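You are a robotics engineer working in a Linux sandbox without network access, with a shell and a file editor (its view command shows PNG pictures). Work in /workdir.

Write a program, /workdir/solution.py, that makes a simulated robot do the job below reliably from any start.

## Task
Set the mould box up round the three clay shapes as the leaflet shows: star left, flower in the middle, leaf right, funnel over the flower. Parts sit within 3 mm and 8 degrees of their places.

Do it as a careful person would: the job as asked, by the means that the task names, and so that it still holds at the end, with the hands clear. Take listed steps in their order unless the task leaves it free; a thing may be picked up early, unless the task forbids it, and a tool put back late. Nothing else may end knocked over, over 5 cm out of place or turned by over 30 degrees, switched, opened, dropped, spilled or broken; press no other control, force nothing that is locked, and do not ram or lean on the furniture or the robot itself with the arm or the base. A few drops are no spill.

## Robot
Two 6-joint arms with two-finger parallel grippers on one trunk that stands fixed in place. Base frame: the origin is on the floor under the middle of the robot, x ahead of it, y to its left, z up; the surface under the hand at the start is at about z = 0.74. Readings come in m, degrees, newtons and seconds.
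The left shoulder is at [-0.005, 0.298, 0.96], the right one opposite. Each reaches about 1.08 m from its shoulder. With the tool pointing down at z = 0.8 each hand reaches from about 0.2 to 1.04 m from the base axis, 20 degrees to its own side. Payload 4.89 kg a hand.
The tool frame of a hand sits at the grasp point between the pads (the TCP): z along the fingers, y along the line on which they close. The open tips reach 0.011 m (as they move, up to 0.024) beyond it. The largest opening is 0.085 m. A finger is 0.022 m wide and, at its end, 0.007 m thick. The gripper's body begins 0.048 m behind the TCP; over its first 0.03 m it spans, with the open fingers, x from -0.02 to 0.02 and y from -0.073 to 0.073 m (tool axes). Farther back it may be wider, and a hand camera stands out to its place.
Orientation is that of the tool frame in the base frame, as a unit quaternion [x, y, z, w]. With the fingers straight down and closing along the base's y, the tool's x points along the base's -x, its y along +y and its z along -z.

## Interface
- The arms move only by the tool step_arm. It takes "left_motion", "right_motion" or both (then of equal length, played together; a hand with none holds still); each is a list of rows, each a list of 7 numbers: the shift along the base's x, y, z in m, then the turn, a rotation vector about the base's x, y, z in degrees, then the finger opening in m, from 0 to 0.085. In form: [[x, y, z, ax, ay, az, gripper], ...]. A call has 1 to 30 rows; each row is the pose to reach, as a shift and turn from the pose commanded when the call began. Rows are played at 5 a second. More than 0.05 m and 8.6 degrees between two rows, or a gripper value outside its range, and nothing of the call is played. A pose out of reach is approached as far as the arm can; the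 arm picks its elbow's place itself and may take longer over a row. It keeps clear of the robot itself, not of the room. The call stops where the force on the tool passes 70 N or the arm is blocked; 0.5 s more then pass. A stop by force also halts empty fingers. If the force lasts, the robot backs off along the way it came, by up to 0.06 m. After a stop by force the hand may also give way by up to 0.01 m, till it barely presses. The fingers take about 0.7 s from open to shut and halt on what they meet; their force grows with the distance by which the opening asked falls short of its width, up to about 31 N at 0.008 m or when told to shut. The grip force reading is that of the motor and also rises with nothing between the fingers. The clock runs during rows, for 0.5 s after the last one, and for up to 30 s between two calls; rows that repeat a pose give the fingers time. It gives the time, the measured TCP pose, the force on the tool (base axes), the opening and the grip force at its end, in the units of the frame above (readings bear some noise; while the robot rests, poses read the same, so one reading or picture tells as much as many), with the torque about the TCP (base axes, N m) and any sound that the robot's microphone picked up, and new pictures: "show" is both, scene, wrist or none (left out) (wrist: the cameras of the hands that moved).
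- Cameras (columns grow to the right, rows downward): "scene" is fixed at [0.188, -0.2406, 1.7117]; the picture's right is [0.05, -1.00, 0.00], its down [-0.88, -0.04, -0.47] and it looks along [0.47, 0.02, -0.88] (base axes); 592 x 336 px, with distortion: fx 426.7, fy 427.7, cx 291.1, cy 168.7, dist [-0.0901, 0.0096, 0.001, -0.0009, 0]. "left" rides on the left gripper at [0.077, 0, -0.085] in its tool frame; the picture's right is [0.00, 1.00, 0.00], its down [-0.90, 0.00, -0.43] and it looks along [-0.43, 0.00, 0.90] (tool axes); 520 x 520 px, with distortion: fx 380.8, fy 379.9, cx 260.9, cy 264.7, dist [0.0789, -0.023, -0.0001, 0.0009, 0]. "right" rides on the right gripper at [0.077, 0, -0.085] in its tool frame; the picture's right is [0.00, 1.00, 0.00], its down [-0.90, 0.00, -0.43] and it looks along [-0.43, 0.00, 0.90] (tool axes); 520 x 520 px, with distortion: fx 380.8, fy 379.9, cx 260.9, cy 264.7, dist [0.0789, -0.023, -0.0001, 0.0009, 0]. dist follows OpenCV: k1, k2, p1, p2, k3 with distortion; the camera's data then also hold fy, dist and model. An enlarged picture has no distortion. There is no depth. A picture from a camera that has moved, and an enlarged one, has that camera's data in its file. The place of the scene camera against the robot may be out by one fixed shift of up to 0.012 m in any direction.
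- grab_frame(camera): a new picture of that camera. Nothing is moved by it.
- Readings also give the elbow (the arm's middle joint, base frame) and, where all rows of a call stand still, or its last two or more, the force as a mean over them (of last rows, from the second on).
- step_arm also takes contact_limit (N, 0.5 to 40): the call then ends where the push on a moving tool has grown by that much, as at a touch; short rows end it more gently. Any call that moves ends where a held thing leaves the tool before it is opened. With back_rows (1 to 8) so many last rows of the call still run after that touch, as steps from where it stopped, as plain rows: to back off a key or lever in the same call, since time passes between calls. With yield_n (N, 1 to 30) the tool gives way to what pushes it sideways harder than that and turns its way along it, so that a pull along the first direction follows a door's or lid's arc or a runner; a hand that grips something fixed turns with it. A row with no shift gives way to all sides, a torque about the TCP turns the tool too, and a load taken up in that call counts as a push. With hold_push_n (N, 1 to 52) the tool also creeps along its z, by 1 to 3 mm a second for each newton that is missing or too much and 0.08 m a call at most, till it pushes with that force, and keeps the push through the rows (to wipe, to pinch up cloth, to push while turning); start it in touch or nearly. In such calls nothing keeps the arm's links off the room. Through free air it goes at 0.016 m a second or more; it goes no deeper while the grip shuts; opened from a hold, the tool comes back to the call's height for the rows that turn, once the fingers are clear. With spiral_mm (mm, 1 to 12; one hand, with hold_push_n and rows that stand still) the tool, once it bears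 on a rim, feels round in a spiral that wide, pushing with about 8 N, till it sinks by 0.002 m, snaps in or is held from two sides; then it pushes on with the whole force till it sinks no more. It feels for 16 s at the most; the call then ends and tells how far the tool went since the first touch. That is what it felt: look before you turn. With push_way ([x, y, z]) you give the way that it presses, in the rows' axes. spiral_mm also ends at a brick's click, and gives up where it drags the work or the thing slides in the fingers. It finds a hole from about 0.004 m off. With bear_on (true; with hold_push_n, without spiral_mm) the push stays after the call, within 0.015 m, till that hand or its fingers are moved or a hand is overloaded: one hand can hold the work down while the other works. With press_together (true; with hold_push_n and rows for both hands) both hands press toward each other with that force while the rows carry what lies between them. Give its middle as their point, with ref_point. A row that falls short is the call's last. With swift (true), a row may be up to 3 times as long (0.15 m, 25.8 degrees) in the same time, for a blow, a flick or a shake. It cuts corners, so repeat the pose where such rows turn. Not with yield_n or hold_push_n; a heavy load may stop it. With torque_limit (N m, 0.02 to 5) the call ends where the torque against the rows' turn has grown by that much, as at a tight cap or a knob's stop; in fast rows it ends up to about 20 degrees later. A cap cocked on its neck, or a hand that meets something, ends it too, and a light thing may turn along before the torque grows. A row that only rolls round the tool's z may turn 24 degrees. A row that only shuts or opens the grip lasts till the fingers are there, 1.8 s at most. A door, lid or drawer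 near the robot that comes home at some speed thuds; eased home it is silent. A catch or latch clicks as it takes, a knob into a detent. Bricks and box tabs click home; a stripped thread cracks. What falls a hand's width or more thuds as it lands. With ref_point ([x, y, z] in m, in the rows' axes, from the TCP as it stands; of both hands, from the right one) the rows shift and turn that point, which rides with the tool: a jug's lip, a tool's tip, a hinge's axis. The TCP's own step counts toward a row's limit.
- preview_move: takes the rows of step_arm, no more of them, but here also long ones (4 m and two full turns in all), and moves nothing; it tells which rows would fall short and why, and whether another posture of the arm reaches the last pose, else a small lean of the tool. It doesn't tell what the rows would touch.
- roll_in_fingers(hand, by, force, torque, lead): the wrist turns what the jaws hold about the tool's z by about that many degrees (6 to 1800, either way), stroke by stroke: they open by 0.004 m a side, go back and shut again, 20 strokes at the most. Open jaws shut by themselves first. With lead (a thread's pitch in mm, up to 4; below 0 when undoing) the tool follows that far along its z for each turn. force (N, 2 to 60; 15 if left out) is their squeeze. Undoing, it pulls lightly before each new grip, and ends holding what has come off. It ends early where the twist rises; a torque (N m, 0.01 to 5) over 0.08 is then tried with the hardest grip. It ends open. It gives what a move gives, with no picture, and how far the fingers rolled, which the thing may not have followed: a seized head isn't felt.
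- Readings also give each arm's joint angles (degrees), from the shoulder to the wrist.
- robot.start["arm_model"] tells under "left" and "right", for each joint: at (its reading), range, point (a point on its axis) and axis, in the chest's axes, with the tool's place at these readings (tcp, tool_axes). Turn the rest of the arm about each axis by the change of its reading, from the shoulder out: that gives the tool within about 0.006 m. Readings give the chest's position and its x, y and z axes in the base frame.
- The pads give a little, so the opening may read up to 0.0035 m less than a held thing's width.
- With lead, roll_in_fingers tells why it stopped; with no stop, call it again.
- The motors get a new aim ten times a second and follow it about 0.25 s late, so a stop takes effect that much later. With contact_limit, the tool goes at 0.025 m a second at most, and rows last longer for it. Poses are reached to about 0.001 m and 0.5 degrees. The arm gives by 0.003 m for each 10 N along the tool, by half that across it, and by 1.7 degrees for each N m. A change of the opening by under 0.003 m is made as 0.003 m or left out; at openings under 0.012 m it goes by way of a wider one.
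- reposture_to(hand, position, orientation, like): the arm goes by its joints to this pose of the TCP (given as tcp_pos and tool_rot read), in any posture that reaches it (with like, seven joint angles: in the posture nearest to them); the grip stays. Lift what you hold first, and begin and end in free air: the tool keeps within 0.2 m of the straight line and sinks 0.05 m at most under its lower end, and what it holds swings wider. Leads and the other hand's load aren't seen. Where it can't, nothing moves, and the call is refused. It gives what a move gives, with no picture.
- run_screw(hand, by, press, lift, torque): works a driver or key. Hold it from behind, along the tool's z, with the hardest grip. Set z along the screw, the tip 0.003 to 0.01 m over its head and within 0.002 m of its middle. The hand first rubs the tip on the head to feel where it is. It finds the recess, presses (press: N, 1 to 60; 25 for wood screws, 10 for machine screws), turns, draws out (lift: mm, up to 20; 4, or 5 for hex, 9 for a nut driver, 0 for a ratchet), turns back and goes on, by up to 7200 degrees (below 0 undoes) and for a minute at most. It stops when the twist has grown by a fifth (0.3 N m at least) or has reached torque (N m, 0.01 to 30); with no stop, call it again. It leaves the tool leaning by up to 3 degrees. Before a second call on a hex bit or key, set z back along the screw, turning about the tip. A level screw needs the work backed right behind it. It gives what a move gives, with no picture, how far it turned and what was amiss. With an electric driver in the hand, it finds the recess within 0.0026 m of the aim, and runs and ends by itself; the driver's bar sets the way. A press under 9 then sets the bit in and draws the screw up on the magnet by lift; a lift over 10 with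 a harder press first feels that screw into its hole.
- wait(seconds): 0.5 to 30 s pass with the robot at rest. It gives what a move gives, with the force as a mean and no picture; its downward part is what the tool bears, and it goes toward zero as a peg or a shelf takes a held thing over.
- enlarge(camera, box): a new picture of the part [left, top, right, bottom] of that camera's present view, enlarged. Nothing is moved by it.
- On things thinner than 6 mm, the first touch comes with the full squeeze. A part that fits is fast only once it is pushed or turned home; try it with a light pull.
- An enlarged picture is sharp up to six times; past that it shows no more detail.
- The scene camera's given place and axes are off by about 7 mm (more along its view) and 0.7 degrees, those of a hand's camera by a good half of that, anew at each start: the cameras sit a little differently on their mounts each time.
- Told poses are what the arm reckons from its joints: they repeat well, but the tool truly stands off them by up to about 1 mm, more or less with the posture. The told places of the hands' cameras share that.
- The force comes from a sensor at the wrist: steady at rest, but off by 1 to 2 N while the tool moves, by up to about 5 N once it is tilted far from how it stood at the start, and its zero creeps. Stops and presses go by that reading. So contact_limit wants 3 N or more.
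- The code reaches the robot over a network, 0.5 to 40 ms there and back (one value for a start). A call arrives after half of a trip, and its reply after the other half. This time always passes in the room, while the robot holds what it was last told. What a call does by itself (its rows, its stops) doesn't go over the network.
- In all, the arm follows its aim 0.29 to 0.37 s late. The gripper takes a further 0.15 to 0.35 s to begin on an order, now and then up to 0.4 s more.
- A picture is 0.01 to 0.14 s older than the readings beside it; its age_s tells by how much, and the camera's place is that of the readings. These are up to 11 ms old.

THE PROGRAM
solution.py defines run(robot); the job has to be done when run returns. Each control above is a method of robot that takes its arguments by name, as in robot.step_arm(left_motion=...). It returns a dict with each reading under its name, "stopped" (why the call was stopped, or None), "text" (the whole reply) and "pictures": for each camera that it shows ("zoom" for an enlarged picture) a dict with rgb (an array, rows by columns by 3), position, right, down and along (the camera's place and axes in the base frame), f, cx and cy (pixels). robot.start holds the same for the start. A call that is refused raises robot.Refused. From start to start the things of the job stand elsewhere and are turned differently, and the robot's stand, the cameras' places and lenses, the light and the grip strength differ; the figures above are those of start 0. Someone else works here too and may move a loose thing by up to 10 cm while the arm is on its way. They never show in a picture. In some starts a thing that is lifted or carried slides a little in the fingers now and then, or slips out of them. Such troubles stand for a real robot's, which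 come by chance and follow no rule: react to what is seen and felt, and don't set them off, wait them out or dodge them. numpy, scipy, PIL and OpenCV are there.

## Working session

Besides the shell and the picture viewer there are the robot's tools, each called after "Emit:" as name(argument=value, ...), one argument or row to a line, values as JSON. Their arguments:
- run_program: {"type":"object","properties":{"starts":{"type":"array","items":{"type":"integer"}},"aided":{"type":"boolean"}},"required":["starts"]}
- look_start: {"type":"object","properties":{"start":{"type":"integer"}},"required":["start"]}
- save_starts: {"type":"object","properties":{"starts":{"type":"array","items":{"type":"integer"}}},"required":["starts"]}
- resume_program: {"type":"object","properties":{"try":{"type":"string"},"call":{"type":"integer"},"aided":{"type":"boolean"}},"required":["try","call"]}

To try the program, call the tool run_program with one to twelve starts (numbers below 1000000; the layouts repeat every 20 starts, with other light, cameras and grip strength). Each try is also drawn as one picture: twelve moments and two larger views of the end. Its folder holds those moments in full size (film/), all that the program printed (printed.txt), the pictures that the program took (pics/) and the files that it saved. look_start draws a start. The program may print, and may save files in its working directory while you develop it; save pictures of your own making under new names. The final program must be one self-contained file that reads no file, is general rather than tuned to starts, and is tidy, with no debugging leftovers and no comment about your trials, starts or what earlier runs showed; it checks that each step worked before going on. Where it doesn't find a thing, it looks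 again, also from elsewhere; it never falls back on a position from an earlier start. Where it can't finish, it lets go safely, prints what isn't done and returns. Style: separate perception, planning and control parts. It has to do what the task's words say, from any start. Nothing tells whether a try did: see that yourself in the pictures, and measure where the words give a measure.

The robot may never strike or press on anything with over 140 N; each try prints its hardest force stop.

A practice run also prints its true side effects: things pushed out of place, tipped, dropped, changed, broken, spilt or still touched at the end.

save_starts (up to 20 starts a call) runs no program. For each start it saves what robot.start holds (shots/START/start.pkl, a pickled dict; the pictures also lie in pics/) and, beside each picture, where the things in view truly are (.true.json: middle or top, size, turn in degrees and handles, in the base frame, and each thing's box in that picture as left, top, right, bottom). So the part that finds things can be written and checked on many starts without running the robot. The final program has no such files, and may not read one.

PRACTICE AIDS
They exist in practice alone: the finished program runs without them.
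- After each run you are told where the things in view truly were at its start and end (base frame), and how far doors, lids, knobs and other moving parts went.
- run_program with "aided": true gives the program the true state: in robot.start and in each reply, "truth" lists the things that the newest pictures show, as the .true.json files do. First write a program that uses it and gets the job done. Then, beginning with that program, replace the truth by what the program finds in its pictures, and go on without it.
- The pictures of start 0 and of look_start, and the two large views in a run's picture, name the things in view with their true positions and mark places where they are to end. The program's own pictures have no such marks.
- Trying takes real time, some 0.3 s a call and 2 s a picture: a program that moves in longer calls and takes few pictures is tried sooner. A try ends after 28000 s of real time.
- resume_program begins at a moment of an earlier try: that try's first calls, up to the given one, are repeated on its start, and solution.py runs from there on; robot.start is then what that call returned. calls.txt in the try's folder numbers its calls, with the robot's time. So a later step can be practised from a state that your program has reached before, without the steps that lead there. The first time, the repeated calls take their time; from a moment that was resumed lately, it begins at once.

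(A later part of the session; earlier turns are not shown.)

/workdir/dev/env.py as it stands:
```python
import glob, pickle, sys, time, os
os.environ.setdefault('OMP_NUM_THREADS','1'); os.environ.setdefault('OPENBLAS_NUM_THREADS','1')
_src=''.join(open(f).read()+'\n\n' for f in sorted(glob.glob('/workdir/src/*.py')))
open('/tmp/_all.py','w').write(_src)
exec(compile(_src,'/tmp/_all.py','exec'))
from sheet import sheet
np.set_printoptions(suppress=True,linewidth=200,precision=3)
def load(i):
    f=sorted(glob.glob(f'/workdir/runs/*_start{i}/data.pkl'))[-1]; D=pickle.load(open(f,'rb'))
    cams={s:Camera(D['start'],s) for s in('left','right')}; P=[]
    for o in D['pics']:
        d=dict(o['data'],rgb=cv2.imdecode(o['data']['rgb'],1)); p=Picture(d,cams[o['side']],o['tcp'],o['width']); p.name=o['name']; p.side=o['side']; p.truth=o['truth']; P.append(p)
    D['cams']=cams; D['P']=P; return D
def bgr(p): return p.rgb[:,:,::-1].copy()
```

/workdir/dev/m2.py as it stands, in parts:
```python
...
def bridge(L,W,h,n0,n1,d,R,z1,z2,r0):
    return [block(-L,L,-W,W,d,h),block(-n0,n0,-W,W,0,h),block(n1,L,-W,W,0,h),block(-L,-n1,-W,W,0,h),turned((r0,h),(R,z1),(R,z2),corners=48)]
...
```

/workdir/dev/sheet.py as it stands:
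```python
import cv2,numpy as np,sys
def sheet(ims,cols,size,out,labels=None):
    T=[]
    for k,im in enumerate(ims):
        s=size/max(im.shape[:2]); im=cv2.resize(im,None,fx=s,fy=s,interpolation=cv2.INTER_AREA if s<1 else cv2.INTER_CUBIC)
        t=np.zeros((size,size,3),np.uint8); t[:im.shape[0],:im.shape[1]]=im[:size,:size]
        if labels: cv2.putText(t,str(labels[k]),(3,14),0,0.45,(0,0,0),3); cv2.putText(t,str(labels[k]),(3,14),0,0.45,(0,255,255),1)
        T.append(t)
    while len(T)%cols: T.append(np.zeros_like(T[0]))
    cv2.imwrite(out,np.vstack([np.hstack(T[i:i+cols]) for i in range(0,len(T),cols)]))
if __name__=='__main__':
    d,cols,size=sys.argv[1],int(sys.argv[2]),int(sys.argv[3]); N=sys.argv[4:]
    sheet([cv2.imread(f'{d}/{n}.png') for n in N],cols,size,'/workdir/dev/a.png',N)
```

Emit:
run_program(
  starts=[0,2,3,6,9,10,11,12,13,15,16,19],
  aided=true,
)

```text
start 0: the program ran to its end; ended at 128 s after 66 calls; force stops 0; side effects: none; picture: runs/008_start0/film.png
truly, at the start (base frame, m): cream clay star middle [0.461, -0.365, 0.751], turned 156.0 degrees; brown clay flower middle [0.603, -0.4, 0.763], turned 55.0 degrees; grey clay leaf middle [0.563, -0.27, 0.765], turned -90.0 degrees; pink key stud middle [0.484, -0.271, 0.752], turned -31.0 degrees; pink key stud middle [0.554, -0.222, 0.764], turned -168.0 degrees; long blue wall middle [0.583, 0.09, 0.781], turned -90.0 degrees; long blue wall middle [0.693, 0.09, 0.781], turned -90.0 degrees; short blue wall middle [0.748, 0.09, 0.781], turned -90.0 degrees; short blue wall middle [0.638, 0.09, 0.781], turned -90.0 degrees; orange corner clip middle [0.788, -0.293, 0.761], turned 80.0 degrees; orange corner clip middle [0.636, -0.342, 0.761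], turned -90.0 degrees; orange corner clip middle [0.635, -0.269, 0.761], turned 131.0 degrees; orange corner clip middle [0.802, -0.228, 0.761], turned 14.0 degrees; white funnel bridge middle [0.744, -0.44, 0.773], turned 17.0 degrees; yellow t-shirt middle [0.667, -0.625, 0.775], its own corners (two of the hem, then the upper outer ends) [[0.587, -0.62, 0.742], [0.662, -0.602, 0.741], [0.684, -0.723, 0.741], [0.607, -0.552, 0.743]], the middle of its top edge [0.759, -0.677, 0.742], 17% lying open; black mould base middle [0.678, -0.13, 0.763], turned -90.0 degrees
truly, at the end (base frame, m): brown clay flower middle [0.603, -0.4, 0.763], turned 55.0 degrees; grey clay leaf middle [0.563, -0.27, 0.765], turned -90.0 degrees; pink key stud middle [0.484, -0.271, 0.752], turned -31.0 degrees; pink key stud middle [0.554, -0.222, 0.764], turned -168.0 degrees; long blue wall middle [0.583, 0.09, 0.781], turned -90.0 degrees; long blue wall middle [0.693, 0.09, 0.781], turned -90.0 degrees; short blue wall middle [0.748, 0.09, 0.781], turned -90.0 degrees; short blue wall middle [0.638, 0.09, 0.781], turned -90.0 degrees; orange corner clip middle [0.788, -0.293, 0.761], turned 80.0 degrees; orange corner clip middle [0.636, -0.342, 0.761], turned -90.0 degrees; orange corner clip middle [0.635, -0.269, 0.761], turned 131.0 degrees; orange corner clip middle [0.802, -0.228, 0.761], turned 14.0 degrees; white funnel bridge middle [0.744, -0.44, 0.773], turned 17.0 degrees; yellow t-shirt middle [0.667, -0.625, 0.775], its own corners (two of the hem, then the upper outer ends) [[0.587, -0.62, 0.742], [0.662, -0.602, 0.741], [0.684, -0.723, 0.741], [0.607, -0.552, 0.743]], the middle of its top edge [0.759, -0.677, 0.742], 17% lying open; black mould base middle [0.678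, -0.13, 0.763], turned -90.0 degrees; mould parts board middle [0.668, -0.13, 0.753], turned -90.0 degrees

start 2: the program ran to its end; ended at 126 s after 65 calls; force stops 0; side effects: none; picture: runs/008_start2/film.png
truly, at the start (base frame, m): cream clay star middle [0.606, -0.206, 0.762], turned 31.0 degrees; brown clay flower middle [0.482, -0.36, 0.751], turned 178.0 degrees; grey clay leaf middle [0.465, -0.13, 0.751], turned -2.0 degrees; pink key stud middle [0.503, -0.257, 0.752], turned 54.0 degrees; pink key stud middle [0.551, 0.001, 0.764], turned -38.0 degrees; long blue wall middle [0.583, 0.14, 0.781], turned -90.0 degrees; long blue wall middle [0.693, 0.14, 0.781], turned -90.0 degrees; short blue wall middle [0.748, 0.14, 0.781], turned -90.0 degrees; short blue wall middle [0.638, 0.14, 0.781], turned -90.0 degrees; orange corner clip middle [0.801, -0.079, 0.761], turned -18.0 degrees; orange corner clip middle [0.718, -0.21, 0.761], turned -80.0 degrees; orange corner clip middle [0.792, -0.22, 0.761], turned -101.0 degrees; orange corner clip middle [0.706, -0.292, 0.761], turned -90.0 degrees; white funnel bridge middle [0.782, -0.351, 0.773], turned -171.0 degrees; yellow t-shirt middle [0.667, -0.575, 0.775], its own corners (two of the hem, then the upper outer ends) [[0.587, -0.57, 0.742], [0.662, -0.552, 0.741], [0.684, -0.673, 0.741], [0.607, -0.502, 0.743]], the middle of its top edge [0.759, -0.627, 0.742], 17% lying open; black mould base middle [0.678, -0.08, 0.763], turned -90.0 degrees
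truly, at the end (base frame, m): cream clay star middle [0.606, -0.206, 0.762], turned 31.0 degrees; grey clay leaf middle [0.465, -0.13, 0.751], turned -2.0 degrees; pink key stud middle [0.503, -0.257, 0.752], turned 54.0 degrees; pink key stud middle [0.551, 0.001, 0.764], turned -38.0 degrees; long blue wall middle [0.583, 0.14, 0.781], turned -90.0 degrees; long blue wall middle [0.693, 0.14, 0.781], turned -90.0 degrees; short blue wall middle [0.748, 0.14, 0.781], turned -90.0 degrees; short blue wall middle [0.638, 0.14, 0.781], turned -90.0 degrees; orange corner clip middle [0.801, -0.079, 0.761], turned -18.0 degrees; orange corner clip middle [0.718, -0.21, 0.761], turned -80.0 degrees; orange corner clip middle [0.792, -0.22, 0.761], turned -101.0 degrees; orange corner clip middle [0.706, -0.292, 0.761], turned -90.0 degrees; white funnel bridge middle [0.782, -0.351, 0.773], turned -171.0 degrees; yellow t-shirt middle [0.667, -0.575, 0.775], its own corners (two of the hem, then the upper outer ends) [[0.587, -0.57, 0.742], [0.662, -0.552, 0.741], [0.684, -0.673, 0.741], [0.607, -0.502, 0.743]], the middle of its top edge [0.759, -0.627, 0.742], 17% lying open; black mould base middle [0.678, -0.08, 0.763], turned -90.0 degrees; mould parts board middle [0.668, -0.08, 0.753], turned -90.0 degrees

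start 3: the program ran to its end; ended at 125 s after 65 calls; force stops 0; side effects: none; picture: runs/008_start3/film.png
truly, at the start (base frame, m): cream clay star middle [0.452, -0.177, 0.752], turned -151.0 degrees; brown clay flower middle [0.422, -0.243, 0.751], turned -131.0 degrees; grey clay leaf middle [0.477, -0.01, 0.764], turned -93.0 degrees; pink key stud middle [0.458, 0.073, 0.752], turned 16.0 degrees; pink key stud middle [0.51, 0.133, 0.764], turned 75.0 degrees; long blue wall middle [0.533, 0.24, 0.781], turned -90.0 degrees; long blue wall middle [0.643, 0.24, 0.781], turned -90.0 degrees; short blue wall middle [0.698, 0.24, 0.781], turned -90.0 degrees; short blue wall middle [0.588, 0.24, 0.781], turned -90.0 degrees; orange corner clip middle [0.585, -0.122, 0.761], turned -90.0 degrees; orange corner clip middle [0.617, -0.181, 0.761], turned -121.0 degrees; orange corner clip middle [0.655, -0.122, 0.761], turned -90.0 degrees; orange corner clip middle [0.712, -0.191, 0.761], turned -56.0 degrees; white funnel bridge middle [0.599, -0.28, 0.773], turned 132.0 degrees; black mould base middle [0.628, 0.02, 0.763], turned -90.0 degrees; mould parts board middle [0.618, 0.02, 0.753], turned -90.0 degrees
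truly, at the end (base frame, m): cream clay star middle [0.452, -0.177, 0.752], turned -151.0 degrees; brown clay flower middle [0.422, -0.243, 0.751], turned -131.0 degrees; grey clay leaf middle [0.477, -0.01, 0.764], turned -93.0 degrees; pink key stud middle [0.458, 0.073, 0.752], turned 16.0 degrees; pink key stud middle [0.51, 0.133, 0.764], turned 75.0 degrees; long blue wall middle [0.533, 0.24, 0.781], turned -90.0 degrees; long blue wall middle [0.643, 0.24, 0.781], turned -90.0 degrees; short blue wall middle [0.698, 0.24, 0.781], turned -90.0 degrees; short blue wall middle [0.588, 0.24, 0.781], turned -90.0 degrees; orange corner clip middle [0.585, -0.122, 0.761], turned -90.0 degrees; orange corner clip middle [0.617, -0.181, 0.761], turned -121.0 degrees; orange corner clip middle [0.655, -0.122, 0.761], turned -90.0 degrees; orange corner clip middle [0.712, -0.191, 0.761], turned -56.0 degrees; white funnel bridge middle [0.599, -0.28, 0.773], turned 132.0 degrees; yellow t-shirt middle [0.617, -0.475, 0.775], its own corners (two of the hem, then the upper outer ends) [[0.536, -0.47, 0.742], [0.612, -0.452, 0.741], [0.633, -0.573, 0.741], [0.556, -0.402, 0.743]], the middle of its top edge [0.709, -0.528, 0.742], 17% lying open; black mould base middle [0.628, 0.02, 0.763], turned -90.0 degrees

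start 6: the program ran to its end; ended at 130 s after 65 calls; force stops 0; side effects: none; picture: runs/008_start6/film.png
truly, at the start (base frame, m): cream clay star middle [0.551, -0.22, 0.75], turned -133.0 degrees; brown clay flower middle [0.51, -0.282, 0.751], turned 66.0 degrees; grey clay leaf middle [0.514, -0.1, 0.752], turned -163.0 degrees; pink key stud middle [0.561, -0.169, 0.752], turned 90.0 degrees; pink key stud middle [0.557, 0.064, 0.752], turned 45.0 degrees; long blue wall middle [0.633, 0.19, 0.781], turned -90.0 degrees; long blue wall middle [0.743, 0.19, 0.781], turned -90.0 degrees; short blue wall middle [0.798, 0.19, 0.781], turned -90.0 degrees; short blue wall middle [0.688, 0.19, 0.781], turned -90.0 degrees; orange corner clip middle [0.846, -0.246, 0.761], turned -135.0 degrees; orange corner clip middle [0.686, -0.242, 0.761], turned -90.0 degrees; orange corner clip middle [0.763, -0.223, 0.761], turned 66.0 degrees; orange corner clip middle [0.85, 0.053, 0.761], turned 88.0 degrees; white funnel bridge middle [0.7, -0.385, 0.773], turned 103.0 degrees; yellow t-shirt middle [0.717, -0.525, 0.775], its own corners (two of the hem, then the upper outer ends) [[0.637, -0.52, 0.742], [0.712, -0.502, 0.741], [0.734, -0.623, 0.741], [0.656, -0.452, 0.743]], the middle of its top edge [0.809, -0.577, 0.742], 17% lying open; black mould base middle [0.728, -0.03, 0.763], turned -90.0 degrees
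truly, at the end (base frame, m): pink key stud middle [0.557, 0.064, 0.752], turned 45.0 degrees; long blue wall middle [0.633, 0.19, 0.781], turned -90.0 degrees; long blue wall middle [0.743, 0.19, 0.781], turned -90.0 degrees; short blue wall middle [0.798, 0.19, 0.781], turned -90.0 degrees; short blue wall middle [0.688, 0.19, 0.781], turned -90.0 degrees; orange corner clip middle [0.846, -0.246, 0.761], turned -135.0 degrees; orange corner clip middle [0.763, -0.223, 0.761], turned 66.0 degrees; orange corner clip middle [0.85, 0.053, 0.761], turned 88.0 degrees; mould leaflet middle [0.985, -0.03, 0.873], turned -90.0 degrees; black mould base middle [0.728, -0.03, 0.763], turned -90.0 degrees; mould parts board middle [0.718, -0.03, 0.753], turned -90.0 degrees

start 9: the program ran to its end; ended at 123 s after 65 calls; force stops 0; side effects: none; picture: runs/008_start9/film.png
truly, at the start (base frame, m): cream clay star middle [0.613, -0.23, 0.765], turned -90.0 degrees; brown clay flower middle [0.648, -0.388, 0.763], turned 115.0 degrees; grey clay leaf middle [0.553, -0.201, 0.752], turned 95.0 degrees; pink key stud middle [0.582, 0.076, 0.764], turned 77.0 degrees; pink key stud middle [0.578, -0.022, 0.764], turned -141.0 degrees; long blue wall middle [0.633, 0.19, 0.781], turned -90.0 degrees; long blue wall middle [0.743, 0.19, 0.781], turned -90.0 degrees; short blue wall middle [0.798, 0.19, 0.781], turned -90.0 degrees; short blue wall middle [0.688, 0.19, 0.781], turned -90.0 degrees; orange corner clip middle [0.702, -0.173, 0.761], turned -78.0 degrees; orange corner clip middle [0.685, -0.242, 0.761], turned -90.0 degrees; orange corner clip middle [0.812, -0.165, 0.761], turned -11.0 degrees; orange corner clip middle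 [0.844, -0.252, 0.761], turned -167.0 degrees; white funnel bridge middle [0.75, -0.361, 0.773], turned -124.0 degrees; black mould base middle [0.728, -0.03, 0.763], turned -90.0 degrees; mould parts board middle [0.718, -0.03, 0.753], turned -90.0 degrees
truly, at the end (base frame, m): cream clay star middle [0.613, -0.23, 0.765], turned -90.0 degrees; brown clay flower middle [0.648, -0.388, 0.763], turned 115.0 degrees; grey clay leaf middle [0.553, -0.201, 0.752], turned 95.0 degrees; pink key stud middle [0.582, 0.076, 0.764], turned 77.0 degrees; pink key stud middle [0.578, -0.022, 0.764], turned -141.0 degrees; long blue wall middle [0.633, 0.19, 0.781], turned -90.0 degrees; long blue wall middle [0.743, 0.19, 0.781], turned -90.0 degrees; short blue wall middle [0.798, 0.19, 0.781], turned -90.0 degrees; short blue wall middle [0.688, 0.19, 0.781], turned -90.0 degrees; orange corner clip middle [0.702, -0.173, 0.761], turned -78.0 degrees; orange corner clip middle [0.685, -0.242, 0.761], turned -90.0 degrees; orange corner clip middle [0.812, -0.165, 0.761], turned -11.0 degrees; orange corner clip middle [0.844, -0.252, 0.761], turned -167.0 degrees; white funnel bridge middle [0.75, -0.361, 0.773], turned -124.0 degrees; yellow t-shirt middle [0.717, -0.525, 0.775], its own corners (two of the hem, then the upper outer ends) [[0.636, -0.52, 0.742], [0.712, -0.502, 0.741], [0.733, -0.623, 0.741], [0.656, -0.452, 0.743]], the middle of its top edge [0.809, -0.578, 0.742], 17% lying open; black mould base middle [0.728, -0.03, 0.763], turned -90.0 degrees

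start 10: the program ran to its end; ended at 129 s after 65 calls; force stops 0; side effects: none; picture: runs/008_start10/film.png
truly, at the start (base frame, m): cream clay star middle [0.47, -0.214, 0.751], turned 0.0 degrees; brown clay flower middle [0.475, -0.286, 0.751], turned -10.0 degrees; grey clay leaf middle [0.563, -0.1, 0.763], turned 110.0 degrees; pink key stud middle [0.474, -0.168, 0.752], turned 142.0 degrees; pink key stud middle [0.466, -0.13, 0.752], turned 32.0 degrees; long blue wall middle [0.583, 0.19, 0.781], turned -90.0 degrees; long blue wall middle [0.693, 0.19, 0.781], turned -90.0 degrees; short blue wall middle [0.748, 0.19, 0.781], turned -90.0 degrees; short blue wall middle [0.638, 0.19, 0.781], turned -90.0 degrees; orange corner clip middle [0.637, -0.209, 0.761], turned 60.0 degrees; orange corner clip middle [0.801, -0.104, 0.761], turned -88.0 degrees; orange corner clip middle [0.79, 0.157, 0.761], turned 77.0 degrees; orange corner clip middle [0.773, -0.17, 0.761], turned 92.0 degrees; white funnel bridge middle [0.781, -0.333, 0.773], turned -52.0 degrees; yellow t-shirt middle [0.667, -0.525, 0.775], its own corners (two of the hem, then the upper outer ends) [[0.587, -0.52, 0.742], [0.662, -0.502, 0.741], [0.684, -0.623, 0.741], [0.606, -0.452, 0.743]], the middle of its top edge [0.759, -0.577, 0.742], 17% lying open; black mould base middle [0.678, -0.03, 0.763], turned -90.0 degrees
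truly, at the end (base frame, m): grey clay leaf middle [0.563, -0.1, 0.763], turned 110.0 degrees; long blue wall middle [0.583, 0.19, 0.781], turned -90.0 degrees; long blue wall middle [0.693, 0.19, 0.781], turned -90.0 degrees; short blue wall middle [0.748, 0.19, 0.781], turned -90.0 degrees; short blue wall middle [0.638, 0.19, 0.781], turned -90.0 degrees; orange corner clip middle [0.637, -0.209, 0.761], turned 60.0 degrees; orange corner clip middle [0.801, -0.104, 0.761], turned -88.0 degrees; orange corner clip middle [0.79, 0.157, 0.761], turned 77.0 degrees; orange corner clip middle [0.773, -0.17, 0.761], turned 92.0 degrees; black mould base middle [0.678, -0.03, 0.763], turned -90.0 degrees; mould parts board middle [0.668, -0.03, 0.753], turned -90.0 degrees; yellow t-shirt middle [0.667, -0.525, 0.775], its own corners (two of the hem, then the upper outer ends) [[0.587, -0.52, 0.742], [0.662, -0.502, 0.741], [0.684, -0.623, 0.741], [0.606, -0.452, 0.743]], the middle of its top edge [0.759, -0.577, 0.742], 17% lying open; mould leaflet middle [0.935, -0.03, 0.873], turned -90.0 degrees

start 11: the program ran to its end; ended at 126 s after 65 calls; force stops 0; side effects: none; picture: runs/008_start11/film.png
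truly, at the start (base frame, m): cream clay star middle [0.428, -0.143, 0.751], turned -60.0 degrees; brown clay flower middle [0.446, -0.248, 0.751], turned -95.0 degrees; grey clay leaf middle [0.45, -0.005, 0.752], turned 58.0 degrees; pink key stud middle [0.479, 0.019, 0.764], turned -4.0 degrees; pink key stud middle [0.496, 0.077, 0.764], turned -25.0 degrees; long blue wall middle [0.533, 0.24, 0.781], turned -90.0 degrees; long blue wall middle [0.643, 0.24, 0.781], turned -90.0 degrees; short blue wall middle [0.698, 0.24, 0.781], turned -90.0 degrees; short blue wall middle [0.588, 0.24, 0.781], turned -90.0 degrees; orange corner clip middle [0.585, -0.122, 0.761], turned -90.0 degrees; orange corner clip middle [0.738, -0.155, 0.761], turned -110.0 degrees; orange corner clip middle [0.574, -0.182, 0.761], turned -121.0 degrees; orange corner clip middle [0.678, -0.116, 0.761], turned -127.0 degrees; white funnel bridge middle [0.689, -0.314, 0.773], turned -172.0 degrees; black mould base middle [0.628, 0.02, 0.763], turned -90.0 degrees; mould parts board middle [0.618, 0.02, 0.753], turned -90.0 degrees
truly, at the end (base frame, m): cream clay star middle [0.428, -0.143, 0.751], turned -60.0 degrees; brown clay flower middle [0.446, -0.248, 0.751], turned -95.0 degrees; grey clay leaf middle [0.45, -0.005, 0.752], turned 58.0 degrees; pink key stud middle [0.479, 0.019, 0.764], turned -4.0 degrees; pink key stud middle [0.496, 0.077, 0.764], turned -25.0 degrees; long blue wall middle [0.533, 0.24, 0.781], turned -90.0 degrees; long blue wall middle [0.643, 0.24, 0.781], turned -90.0 degrees; short blue wall middle [0.698, 0.24, 0.781], turned -90.0 degrees; short blue wall middle [0.588, 0.24, 0.781], turned -90.0 degrees; orange corner clip middle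 [0.585, -0.122, 0.761], turned -90.0 degrees; orange corner clip middle [0.738, -0.155, 0.761], turned -110.0 degrees; orange corner clip middle [0.574, -0.182, 0.761], turned -121.0 degrees; orange corner clip middle [0.678, -0.116, 0.761], turned -127.0 degrees; black mould base middle [0.628, 0.02, 0.763], turned -90.0 degrees; mould parts board middle [0.618, 0.02, 0.753], turned -90.0 degrees; mould leaflet middle [0.883, 0.018, 0.873], turned -91.0 degrees

start 12: the program ran to its end; ended at 124 s after 65 calls; force stops 0; side effects: none; picture: runs/008_start12/film.png
truly, at the start (base frame, m): cream clay star middle [0.476, -0.246, 0.751], turned 139.0 degrees; brown clay flower middle [0.633, -0.32, 0.763], turned 105.0 degrees; grey clay leaf middle [0.603, -0.181, 0.765], turned -69.0 degrees; pink key stud middle [0.578, 0.073, 0.764], turned -112.0 degrees; pink key stud middle [0.555, 0.04, 0.764], turned -173.0 degrees; long blue wall middle [0.583, 0.19, 0.781], turned -90.0 degrees; long blue wall middle [0.693, 0.19, 0.781], turned -90.0 degrees; short blue wall middle [0.748, 0.19, 0.781], turned -90.0 degrees; short blue wall middle [0.638, 0.19, 0.781], turned -90.0 degrees; orange corner clip middle [0.795, 0.05, 0.761], turned 173.0 degrees; orange corner clip middle [0.665, -0.163, 0.761], turned -85.0 degrees; orange corner clip middle [0.795, -0.17, 0.761], turned -14.0 degrees; orange corner clip middle [0.807, -0.08, 0.761], turned 84.0 degrees; white funnel bridge middle [0.776, -0.332, 0.773], turned 28.0 degrees; yellow t-shirt middle [0.667, -0.525, 0.775], its own corners (two of the hem, then the upper outer ends) [[0.587, -0.52, 0.742], [0.662, -0.502, 0.741], [0.684, -0.623, 0.741], [0.606, -0.452, 0.743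]], the middle of its top edge [0.759, -0.577, 0.742], 17% lying open; black mould base middle [0.678, -0.03, 0.763], turned -90.0 degrees
truly, at the end (base frame, m): cream clay star middle [0.476, -0.246, 0.751], turned 139.0 degrees; brown clay flower middle [0.633, -0.32, 0.763], turned 105.0 degrees; grey clay leaf middle [0.603, -0.181, 0.765], turned -69.0 degrees; pink key stud middle [0.578, 0.073, 0.764], turned -112.0 degrees; pink key stud middle [0.555, 0.04, 0.764], turned -173.0 degrees; long blue wall middle [0.583, 0.19, 0.781], turned -90.0 degrees; long blue wall middle [0.693, 0.19, 0.781], turned -90.0 degrees; short blue wall middle [0.748, 0.19, 0.781], turned -90.0 degrees; short blue wall middle [0.638, 0.19, 0.781], turned -90.0 degrees; orange corner clip middle [0.795, 0.05, 0.761], turned 173.0 degrees; orange corner clip middle [0.665, -0.163, 0.761], turned -85.0 degrees; orange corner clip middle [0.795, -0.17, 0.761], turned -14.0 degrees; orange corner clip middle [0.807, -0.08, 0.761], turned 84.0 degrees; white funnel bridge middle [0.776, -0.332, 0.773], turned 28.0 degrees; black mould base middle [0.678, -0.03, 0.763], turned -90.0 degrees; mould leaflet middle [0.935, -0.03, 0.873], turned -90.0 degrees

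start 13: the program ran to its end; ended at 129 s after 65 calls; force stops 0; side effects: none; picture: runs/008_start13/film.png
truly, at the start (base frame, m): cream clay star middle [0.47, -0.211, 0.751], turned 154.0 degrees; brown clay flower middle [0.491, -0.276, 0.755], turned 84.0 degrees; grey clay leaf middle [0.474, -0.058, 0.752], turned 1.0 degrees; pink key stud middle [0.492, -0.137, 0.752], turned -146.0 degrees; pink key stud middle [0.613, -0.161, 0.764], turned 151.0 degrees; long blue wall middle [0.583, 0.24, 0.781], turned -90.0 degrees; long blue wall middle [0.693, 0.24, 0.781], turned -90.0 degrees; short blue wall middle [0.748, 0.24, 0.781], turned -90.0 degrees; short blue wall middle [0.638, 0.24, 0.781], turned -90.0 degrees; orange corner clip middle [0.799, -0.185, 0.761], turned -51.0 degrees; orange corner clip middle [0.643, -0.113, 0.761], turned -177.0 degrees; orange corner clip middle [0.699, -0.154, 0.761], turned 101.0 degrees; orange corner clip middle [0.804, -0.072, 0.761], turned -170.0 degrees; white funnel bridge middle [0.735, -0.282, 0.773], turned 150.0 degrees; black mould base middle [0.678, 0.02, 0.763], turned -90.0 degrees; yellow t-shirt middle [0.667, -0.475, 0.775], its own corners (two of the hem, then the upper outer ends) [[0.587, -0.47, 0.742], [0.662, -0.452, 0.741], [0.684, -0.573, 0.741], [0.606, -0.402, 0.743]], the middle of its top edge [0.759, -0.527, 0.742], 17% lying open
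truly, at the end (base frame, m): cream clay star middle [0.47, -0.211, 0.751], turned 154.0 degrees; brown clay flower middle [0.491, -0.276, 0.755], turned 84.0 degrees; grey clay leaf middle [0.474, -0.058, 0.752], turned 1.0 degrees; pink key stud middle [0.492, -0.137, 0.752], turned -146.0 degrees; pink key stud middle [0.613, -0.161, 0.764], turned 151.0 degrees; long blue wall middle [0.583, 0.24, 0.781], turned -90.0 degrees; long blue wall middle [0.693, 0.24, 0.781], turned -90.0 degrees; short blue wall middle [0.748, 0.24, 0.781], turned -90.0 degrees; short blue wall middle [0.638, 0.24, 0.781], turned -90.0 degrees; orange corner clip middle [0.799, -0.185, 0.761], turned -51.0 degrees; orange corner clip middle [0.643, -0.113, 0.761], turned -177.0 degrees; orange corner clip middle [0.699, -0.154, 0.761], turned 101.0 degrees; orange corner clip middle [0.804, -0.072, 0.761], turned -170.0 degrees; white funnel bridge middle [0.735, -0.282, 0.773], turned 150.0 degrees; mould leaflet middle [0.935, 0.02, 0.873], turned -90.0 degrees; black mould base middle [0.678, 0.02, 0.763], turned -90.0 degrees

start 15: the program ran to its end; ended at 122 s after 64 calls; force stops 0; side effects: none; picture: runs/008_start15/film.png
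truly, at the start (base frame, m): cream clay star middle [0.663, -0.18, 0.765], turned -90.0 degrees; brown clay flower middle [0.686, -0.293, 0.763], turned 141.0 degrees; grey clay leaf middle [0.595, -0.141, 0.752], turned 83.0 degrees; pink key stud middle [0.686, 0.053, 0.764], turned -176.0 degrees; pink key stud middle [0.589, -0.095, 0.752], turned -71.0 degrees; long blue wall middle [0.683, 0.24, 0.781], turned -90.0 degrees; long blue wall middle [0.793, 0.24, 0.781], turned -90.0 degrees; short blue wall middle [0.848, 0.24, 0.781], turned -90.0 degrees; short blue wall middle [0.738, 0.24, 0.781], turned -90.0 degrees; orange corner clip middle [0.757, -0.123, 0.761], turned -94.0 degrees; orange corner clip middle [0.735, -0.192, 0.761], turned -90.0 degrees; orange corner clip middle [0.889, 0.135, 0.761], turned -142.0 degrees; orange corner clip middle [0.885, -0.164, 0.761], turned -10.0 degrees; white funnel bridge middle [0.856, -0.248, 0.773], turned 93.0 degrees; yellow t-shirt middle [0.767, -0.475, 0.775], its own corners (two of the hem, then the upper outer ends) [[0.686, -0.47, 0.742], [0.762, -0.452, 0.741], [0.783, -0.573, 0.741], [0.706, -0.402, 0.743]], the middle of its top edge [0.859, -0.528, 0.742], 17% lying open; mould parts board middle [0.768, 0.02, 0.753], turned -90.0 degrees
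truly, at the end (base frame, m): cream clay star middle [0.663, -0.18, 0.765], turned -90.0 degrees; brown clay flower middle [0.686, -0.293, 0.763], turned 141.0 degrees; grey clay leaf middle [0.595, -0.141, 0.752], turned 83.0 degrees; pink key stud middle [0.686, 0.053, 0.764], turned -176.0 degrees; pink key stud middle [0.589, -0.095, 0.752], turned -71.0 degrees; long blue wall middle [0.683, 0.24, 0.781], turned -90.0 degrees; long blue wall middle [0.793, 0.24, 0.781], turned -90.0 degrees; short blue wall middle [0.848, 0.24, 0.781], turned -90.0 degrees; short blue wall middle [0.738, 0.24, 0.781], turned -90.0 degrees; orange corner clip middle [0.757, -0.123, 0.761], turned -94.0 degrees; orange corner clip middle [0.735, -0.192, 0.761], turned -90.0 degrees; orange corner clip middle [0.889, 0.135, 0.761], turned -142.0 degrees; orange corner clip middle [0.885, -0.164, 0.761], turned -10.0 degrees; white funnel bridge middle [0.856, -0.248, 0.773], turned 93.0 degrees; black mould base middle [0.778, 0.02, 0.763], turned -90.0 degrees; mould parts board middle [0.768, 0.02, 0.753], turned -90.0 degrees
no view calib

start 16: the program ran to its end; ended at 134 s after 69 calls; force stops 0; side effects: none; picture: runs/008_start16/film.png
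truly, at the start (base frame, m): cream clay star middle [0.563, -0.23, 0.765], turned -90.0 degrees; brown clay flower middle [0.573, -0.382, 0.763], turned -5.0 degrees; grey clay leaf middle [0.492, -0.212, 0.752], turned 104.0 degrees; pink key stud middle [0.483, 0.063, 0.746], turned -80.0 degrees; long blue wall middle [0.583, 0.19, 0.781], turned -90.0 degrees; long blue wall middle [0.693, 0.19, 0.781], turned -90.0 degrees; short blue wall middle [0.748, 0.19, 0.781], turned -90.0 degrees; short blue wall middle [0.638, 0.19, 0.781], turned -90.0 degrees; orange corner clip middle [0.635, -0.182, 0.761], turned 78.0 degrees; orange corner clip middle [0.674, -0.245, 0.761], turned -109.0 degrees; orange corner clip middle [0.635, 0.101, 0.761], turned 11.0 degrees; orange corner clip middle [0.798, -0.213, 0.761], turned -25.0 degrees; white funnel bridge middle [0.755, -0.319, 0.773], turned 177.0 degrees; yellow t-shirt middle [0.667, -0.525, 0.775], its own corners (two of the hem, then the upper outer ends) [[0.587, -0.52, 0.742], [0.662, -0.502, 0.741], [0.684, -0.623, 0.741], [0.606, -0.452, 0.743]], the middle of its top edge [0.759, -0.577, 0.742], 17% lying open; black mould base middle [0.678, -0.03, 0.763], turned -90.0 degrees; mould parts board middle [0.668, -0.03, 0.753], turned -90.0 degrees
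truly, at the end (base frame, m): cream clay star middle [0.563, -0.23, 0.765], turned -90.0 degrees; pink key stud middle [0.483, 0.063, 0.746], turned -80.0 degrees; long blue wall middle [0.583, 0.19, 0.781], turned -90.0 degrees; long blue wall middle [0.693, 0.19, 0.781], turned -90.0 degrees; short blue wall middle [0.748, 0.19, 0.781], turned -90.0 degrees; short blue wall middle [0.638, 0.19, 0.781], turned -90.0 degrees; orange corner clip middle [0.635, -0.182, 0.761], turned 78.0 degrees; orange corner clip middle [0.674, -0.245, 0.761], turned -109.0 degrees; orange corner clip middle [0.635, 0.101, 0.761], turned 11.0 degrees; orange corner clip middle [0.798, -0.213, 0.761], turned -25.0 degrees; white funnel bridge middle [0.755, -0.319, 0.773], turned 177.0 degrees; yellow t-shirt middle [0.667, -0.525, 0.775], its own corners (two of the hem, then the upper outer ends) [[0.587, -0.52, 0.742], [0.662, -0.502, 0.741], [0.684, -0.623, 0.741], [0.606, -0.452, 0.743]], the middle of its top edge [0.759, -0.577, 0.742], 17% lying open; black mould base middle [0.678, -0.03, 0.763], turned -90.0 degrees; mould parts board middle [0.668, -0.03, 0.753], turned -90.0 degrees; mould leaflet middle [0.935, -0.03, 0.873], turned -90.0 degrees

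start 19: the program ran to its end; ended at 123 s after 65 calls; force stops 0; side effects: none; picture: runs/008_start19/film.png
truly, at the start (base frame, m): cream clay star middle [0.544, -0.17, 0.751], turned 52.0 degrees; brown clay flower middle [0.547, -0.317, 0.751], turned 116.0 degrees; grey clay leaf middle [0.595, -0.1, 0.764], turned -173.0 degrees; pink key stud middle [0.639, -0.138, 0.764], turned 5.0 degrees; pink key stud middle [0.589, 0.064, 0.764], turned -9.0 degrees; long blue wall middle [0.633, 0.19, 0.781], turned -90.0 degrees; long blue wall middle [0.743, 0.19, 0.781], turned -90.0 degrees; short blue wall middle [0.798, 0.19, 0.781], turned -90.0 degrees; short blue wall middle [0.688, 0.19, 0.781], turned -90.0 degrees; orange corner clip middle [0.818, -0.19, 0.761], turned 156.0 degrees; orange corner clip middle [0.707, -0.236, 0.761], turned 66.0 degrees; orange corner clip middle [0.756, -0.172, 0.761], turned -90.0 degrees; orange corner clip middle [0.785, -0.247, 0.761], turned -10.0 degrees; white funnel bridge middle [0.819, -0.371, 0.773], turned -42.0 degrees; black mould base middle [0.728, -0.03, 0.763], turned -90.0 degrees; mould parts board middle [0.718, -0.03, 0.753], turned -90.0 degrees
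truly, at the end (base frame, m): cream clay star middle [0.544, -0.17, 0.751], turned 52.0 degrees; brown clay flower middle [0.547, -0.317, 0.751], turned 116.0 degrees; grey clay leaf middle [0.595, -0.1, 0.764], turned -173.0 degrees; pink key stud middle [0.639, -0.138, 0.764], turned 5.0 degrees; pink key stud middle [0.589, 0.064, 0.764], turned -9.0 degrees; long blue wall middle [0.633, 0.19, 0.781], turned -90.0 degrees; long blue wall middle [0.743, 0.19, 0.781], turned -90.0 degrees; short blue wall middle [0.798, 0.19, 0.781], turned -90.0 degrees; short blue wall middle [0.688, 0.19, 0.781], turned -90.0 degrees; orange corner clip middle [0.818, -0.19, 0.761], turned 156.0 degrees; orange corner clip middle [0.707, -0.236, 0.761], turned 66.0 degrees; orange corner clip middle [0.756, -0.172, 0.761], turned -90.0 degrees; orange corner clip middle [0.785, -0.247, 0.761], turned -10.0 degrees; white funnel bridge middle [0.819, -0.371, 0.773], turned -42.0 degrees; yellow t-shirt middle [0.717, -0.525, 0.775], its own corners (two of the hem, then the upper outer ends) [[0.637, -0.52, 0.742], [0.712, -0.502, 0.741], [0.734, -0.623, 0.741], [0.656, -0.452, 0.743]], the middle of its top edge [0.809, -0.577, 0.742], 17% lying open; black mould base middle [0.728, -0.03, 0.763], turned -90.0 degrees
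```

```bash
cd /workdir
cd dev; python3 -c "
from env import *
P=load(16)['P']
for p in P: print(p.name,[t['centre'] for t in p.truth if 'stud' in t['name']]) if p.name in('tile','survey') else 0
S=[p for p in P if p.name in('survey','tile')]+[p for p in P if 'stud' in p.name]
sheet([bgr(p) for p in S],5,380,'a.png',[p.name for p in S])
"; grep -h -o '"name": "mould leaflet[^}]*' ../shots/*/pics/*.true.json | head -1;  python3 -c "
import pickle
for o in pickle.load(open('/workdir/runs/008_start6/data.pkl','rb'))['pics']:
    for t in o['truth']:
        if 'leaflet' in t['name']: print(t); raise SystemExit"
```

```text
survey [[0.483, 0.063, 0.746], [0.498, -0.262, 0.752]]
survey [[0.483, 0.063, 0.746], [0.498, -0.262, 0.752]]
tile [[0.483, 0.063, 0.746], [0.498, -0.262, 0.752]]
tile [[0.483, 0.063, 0.746], [0.498, -0.262, 0.752]]
tile [[0.483, 0.063, 0.746]]
tile [[0.483, 0.063, 0.746], [0.498, -0.262, 0.752]]
{'name': 'mould leaflet', 'centre': [0.985, -0.03, 0.873], 'size': [0.42, 0.193, 0.265], 'yaw': -90.0, 'tilt': 0, 'foot_top_z': [0.74, 1.005]}
```

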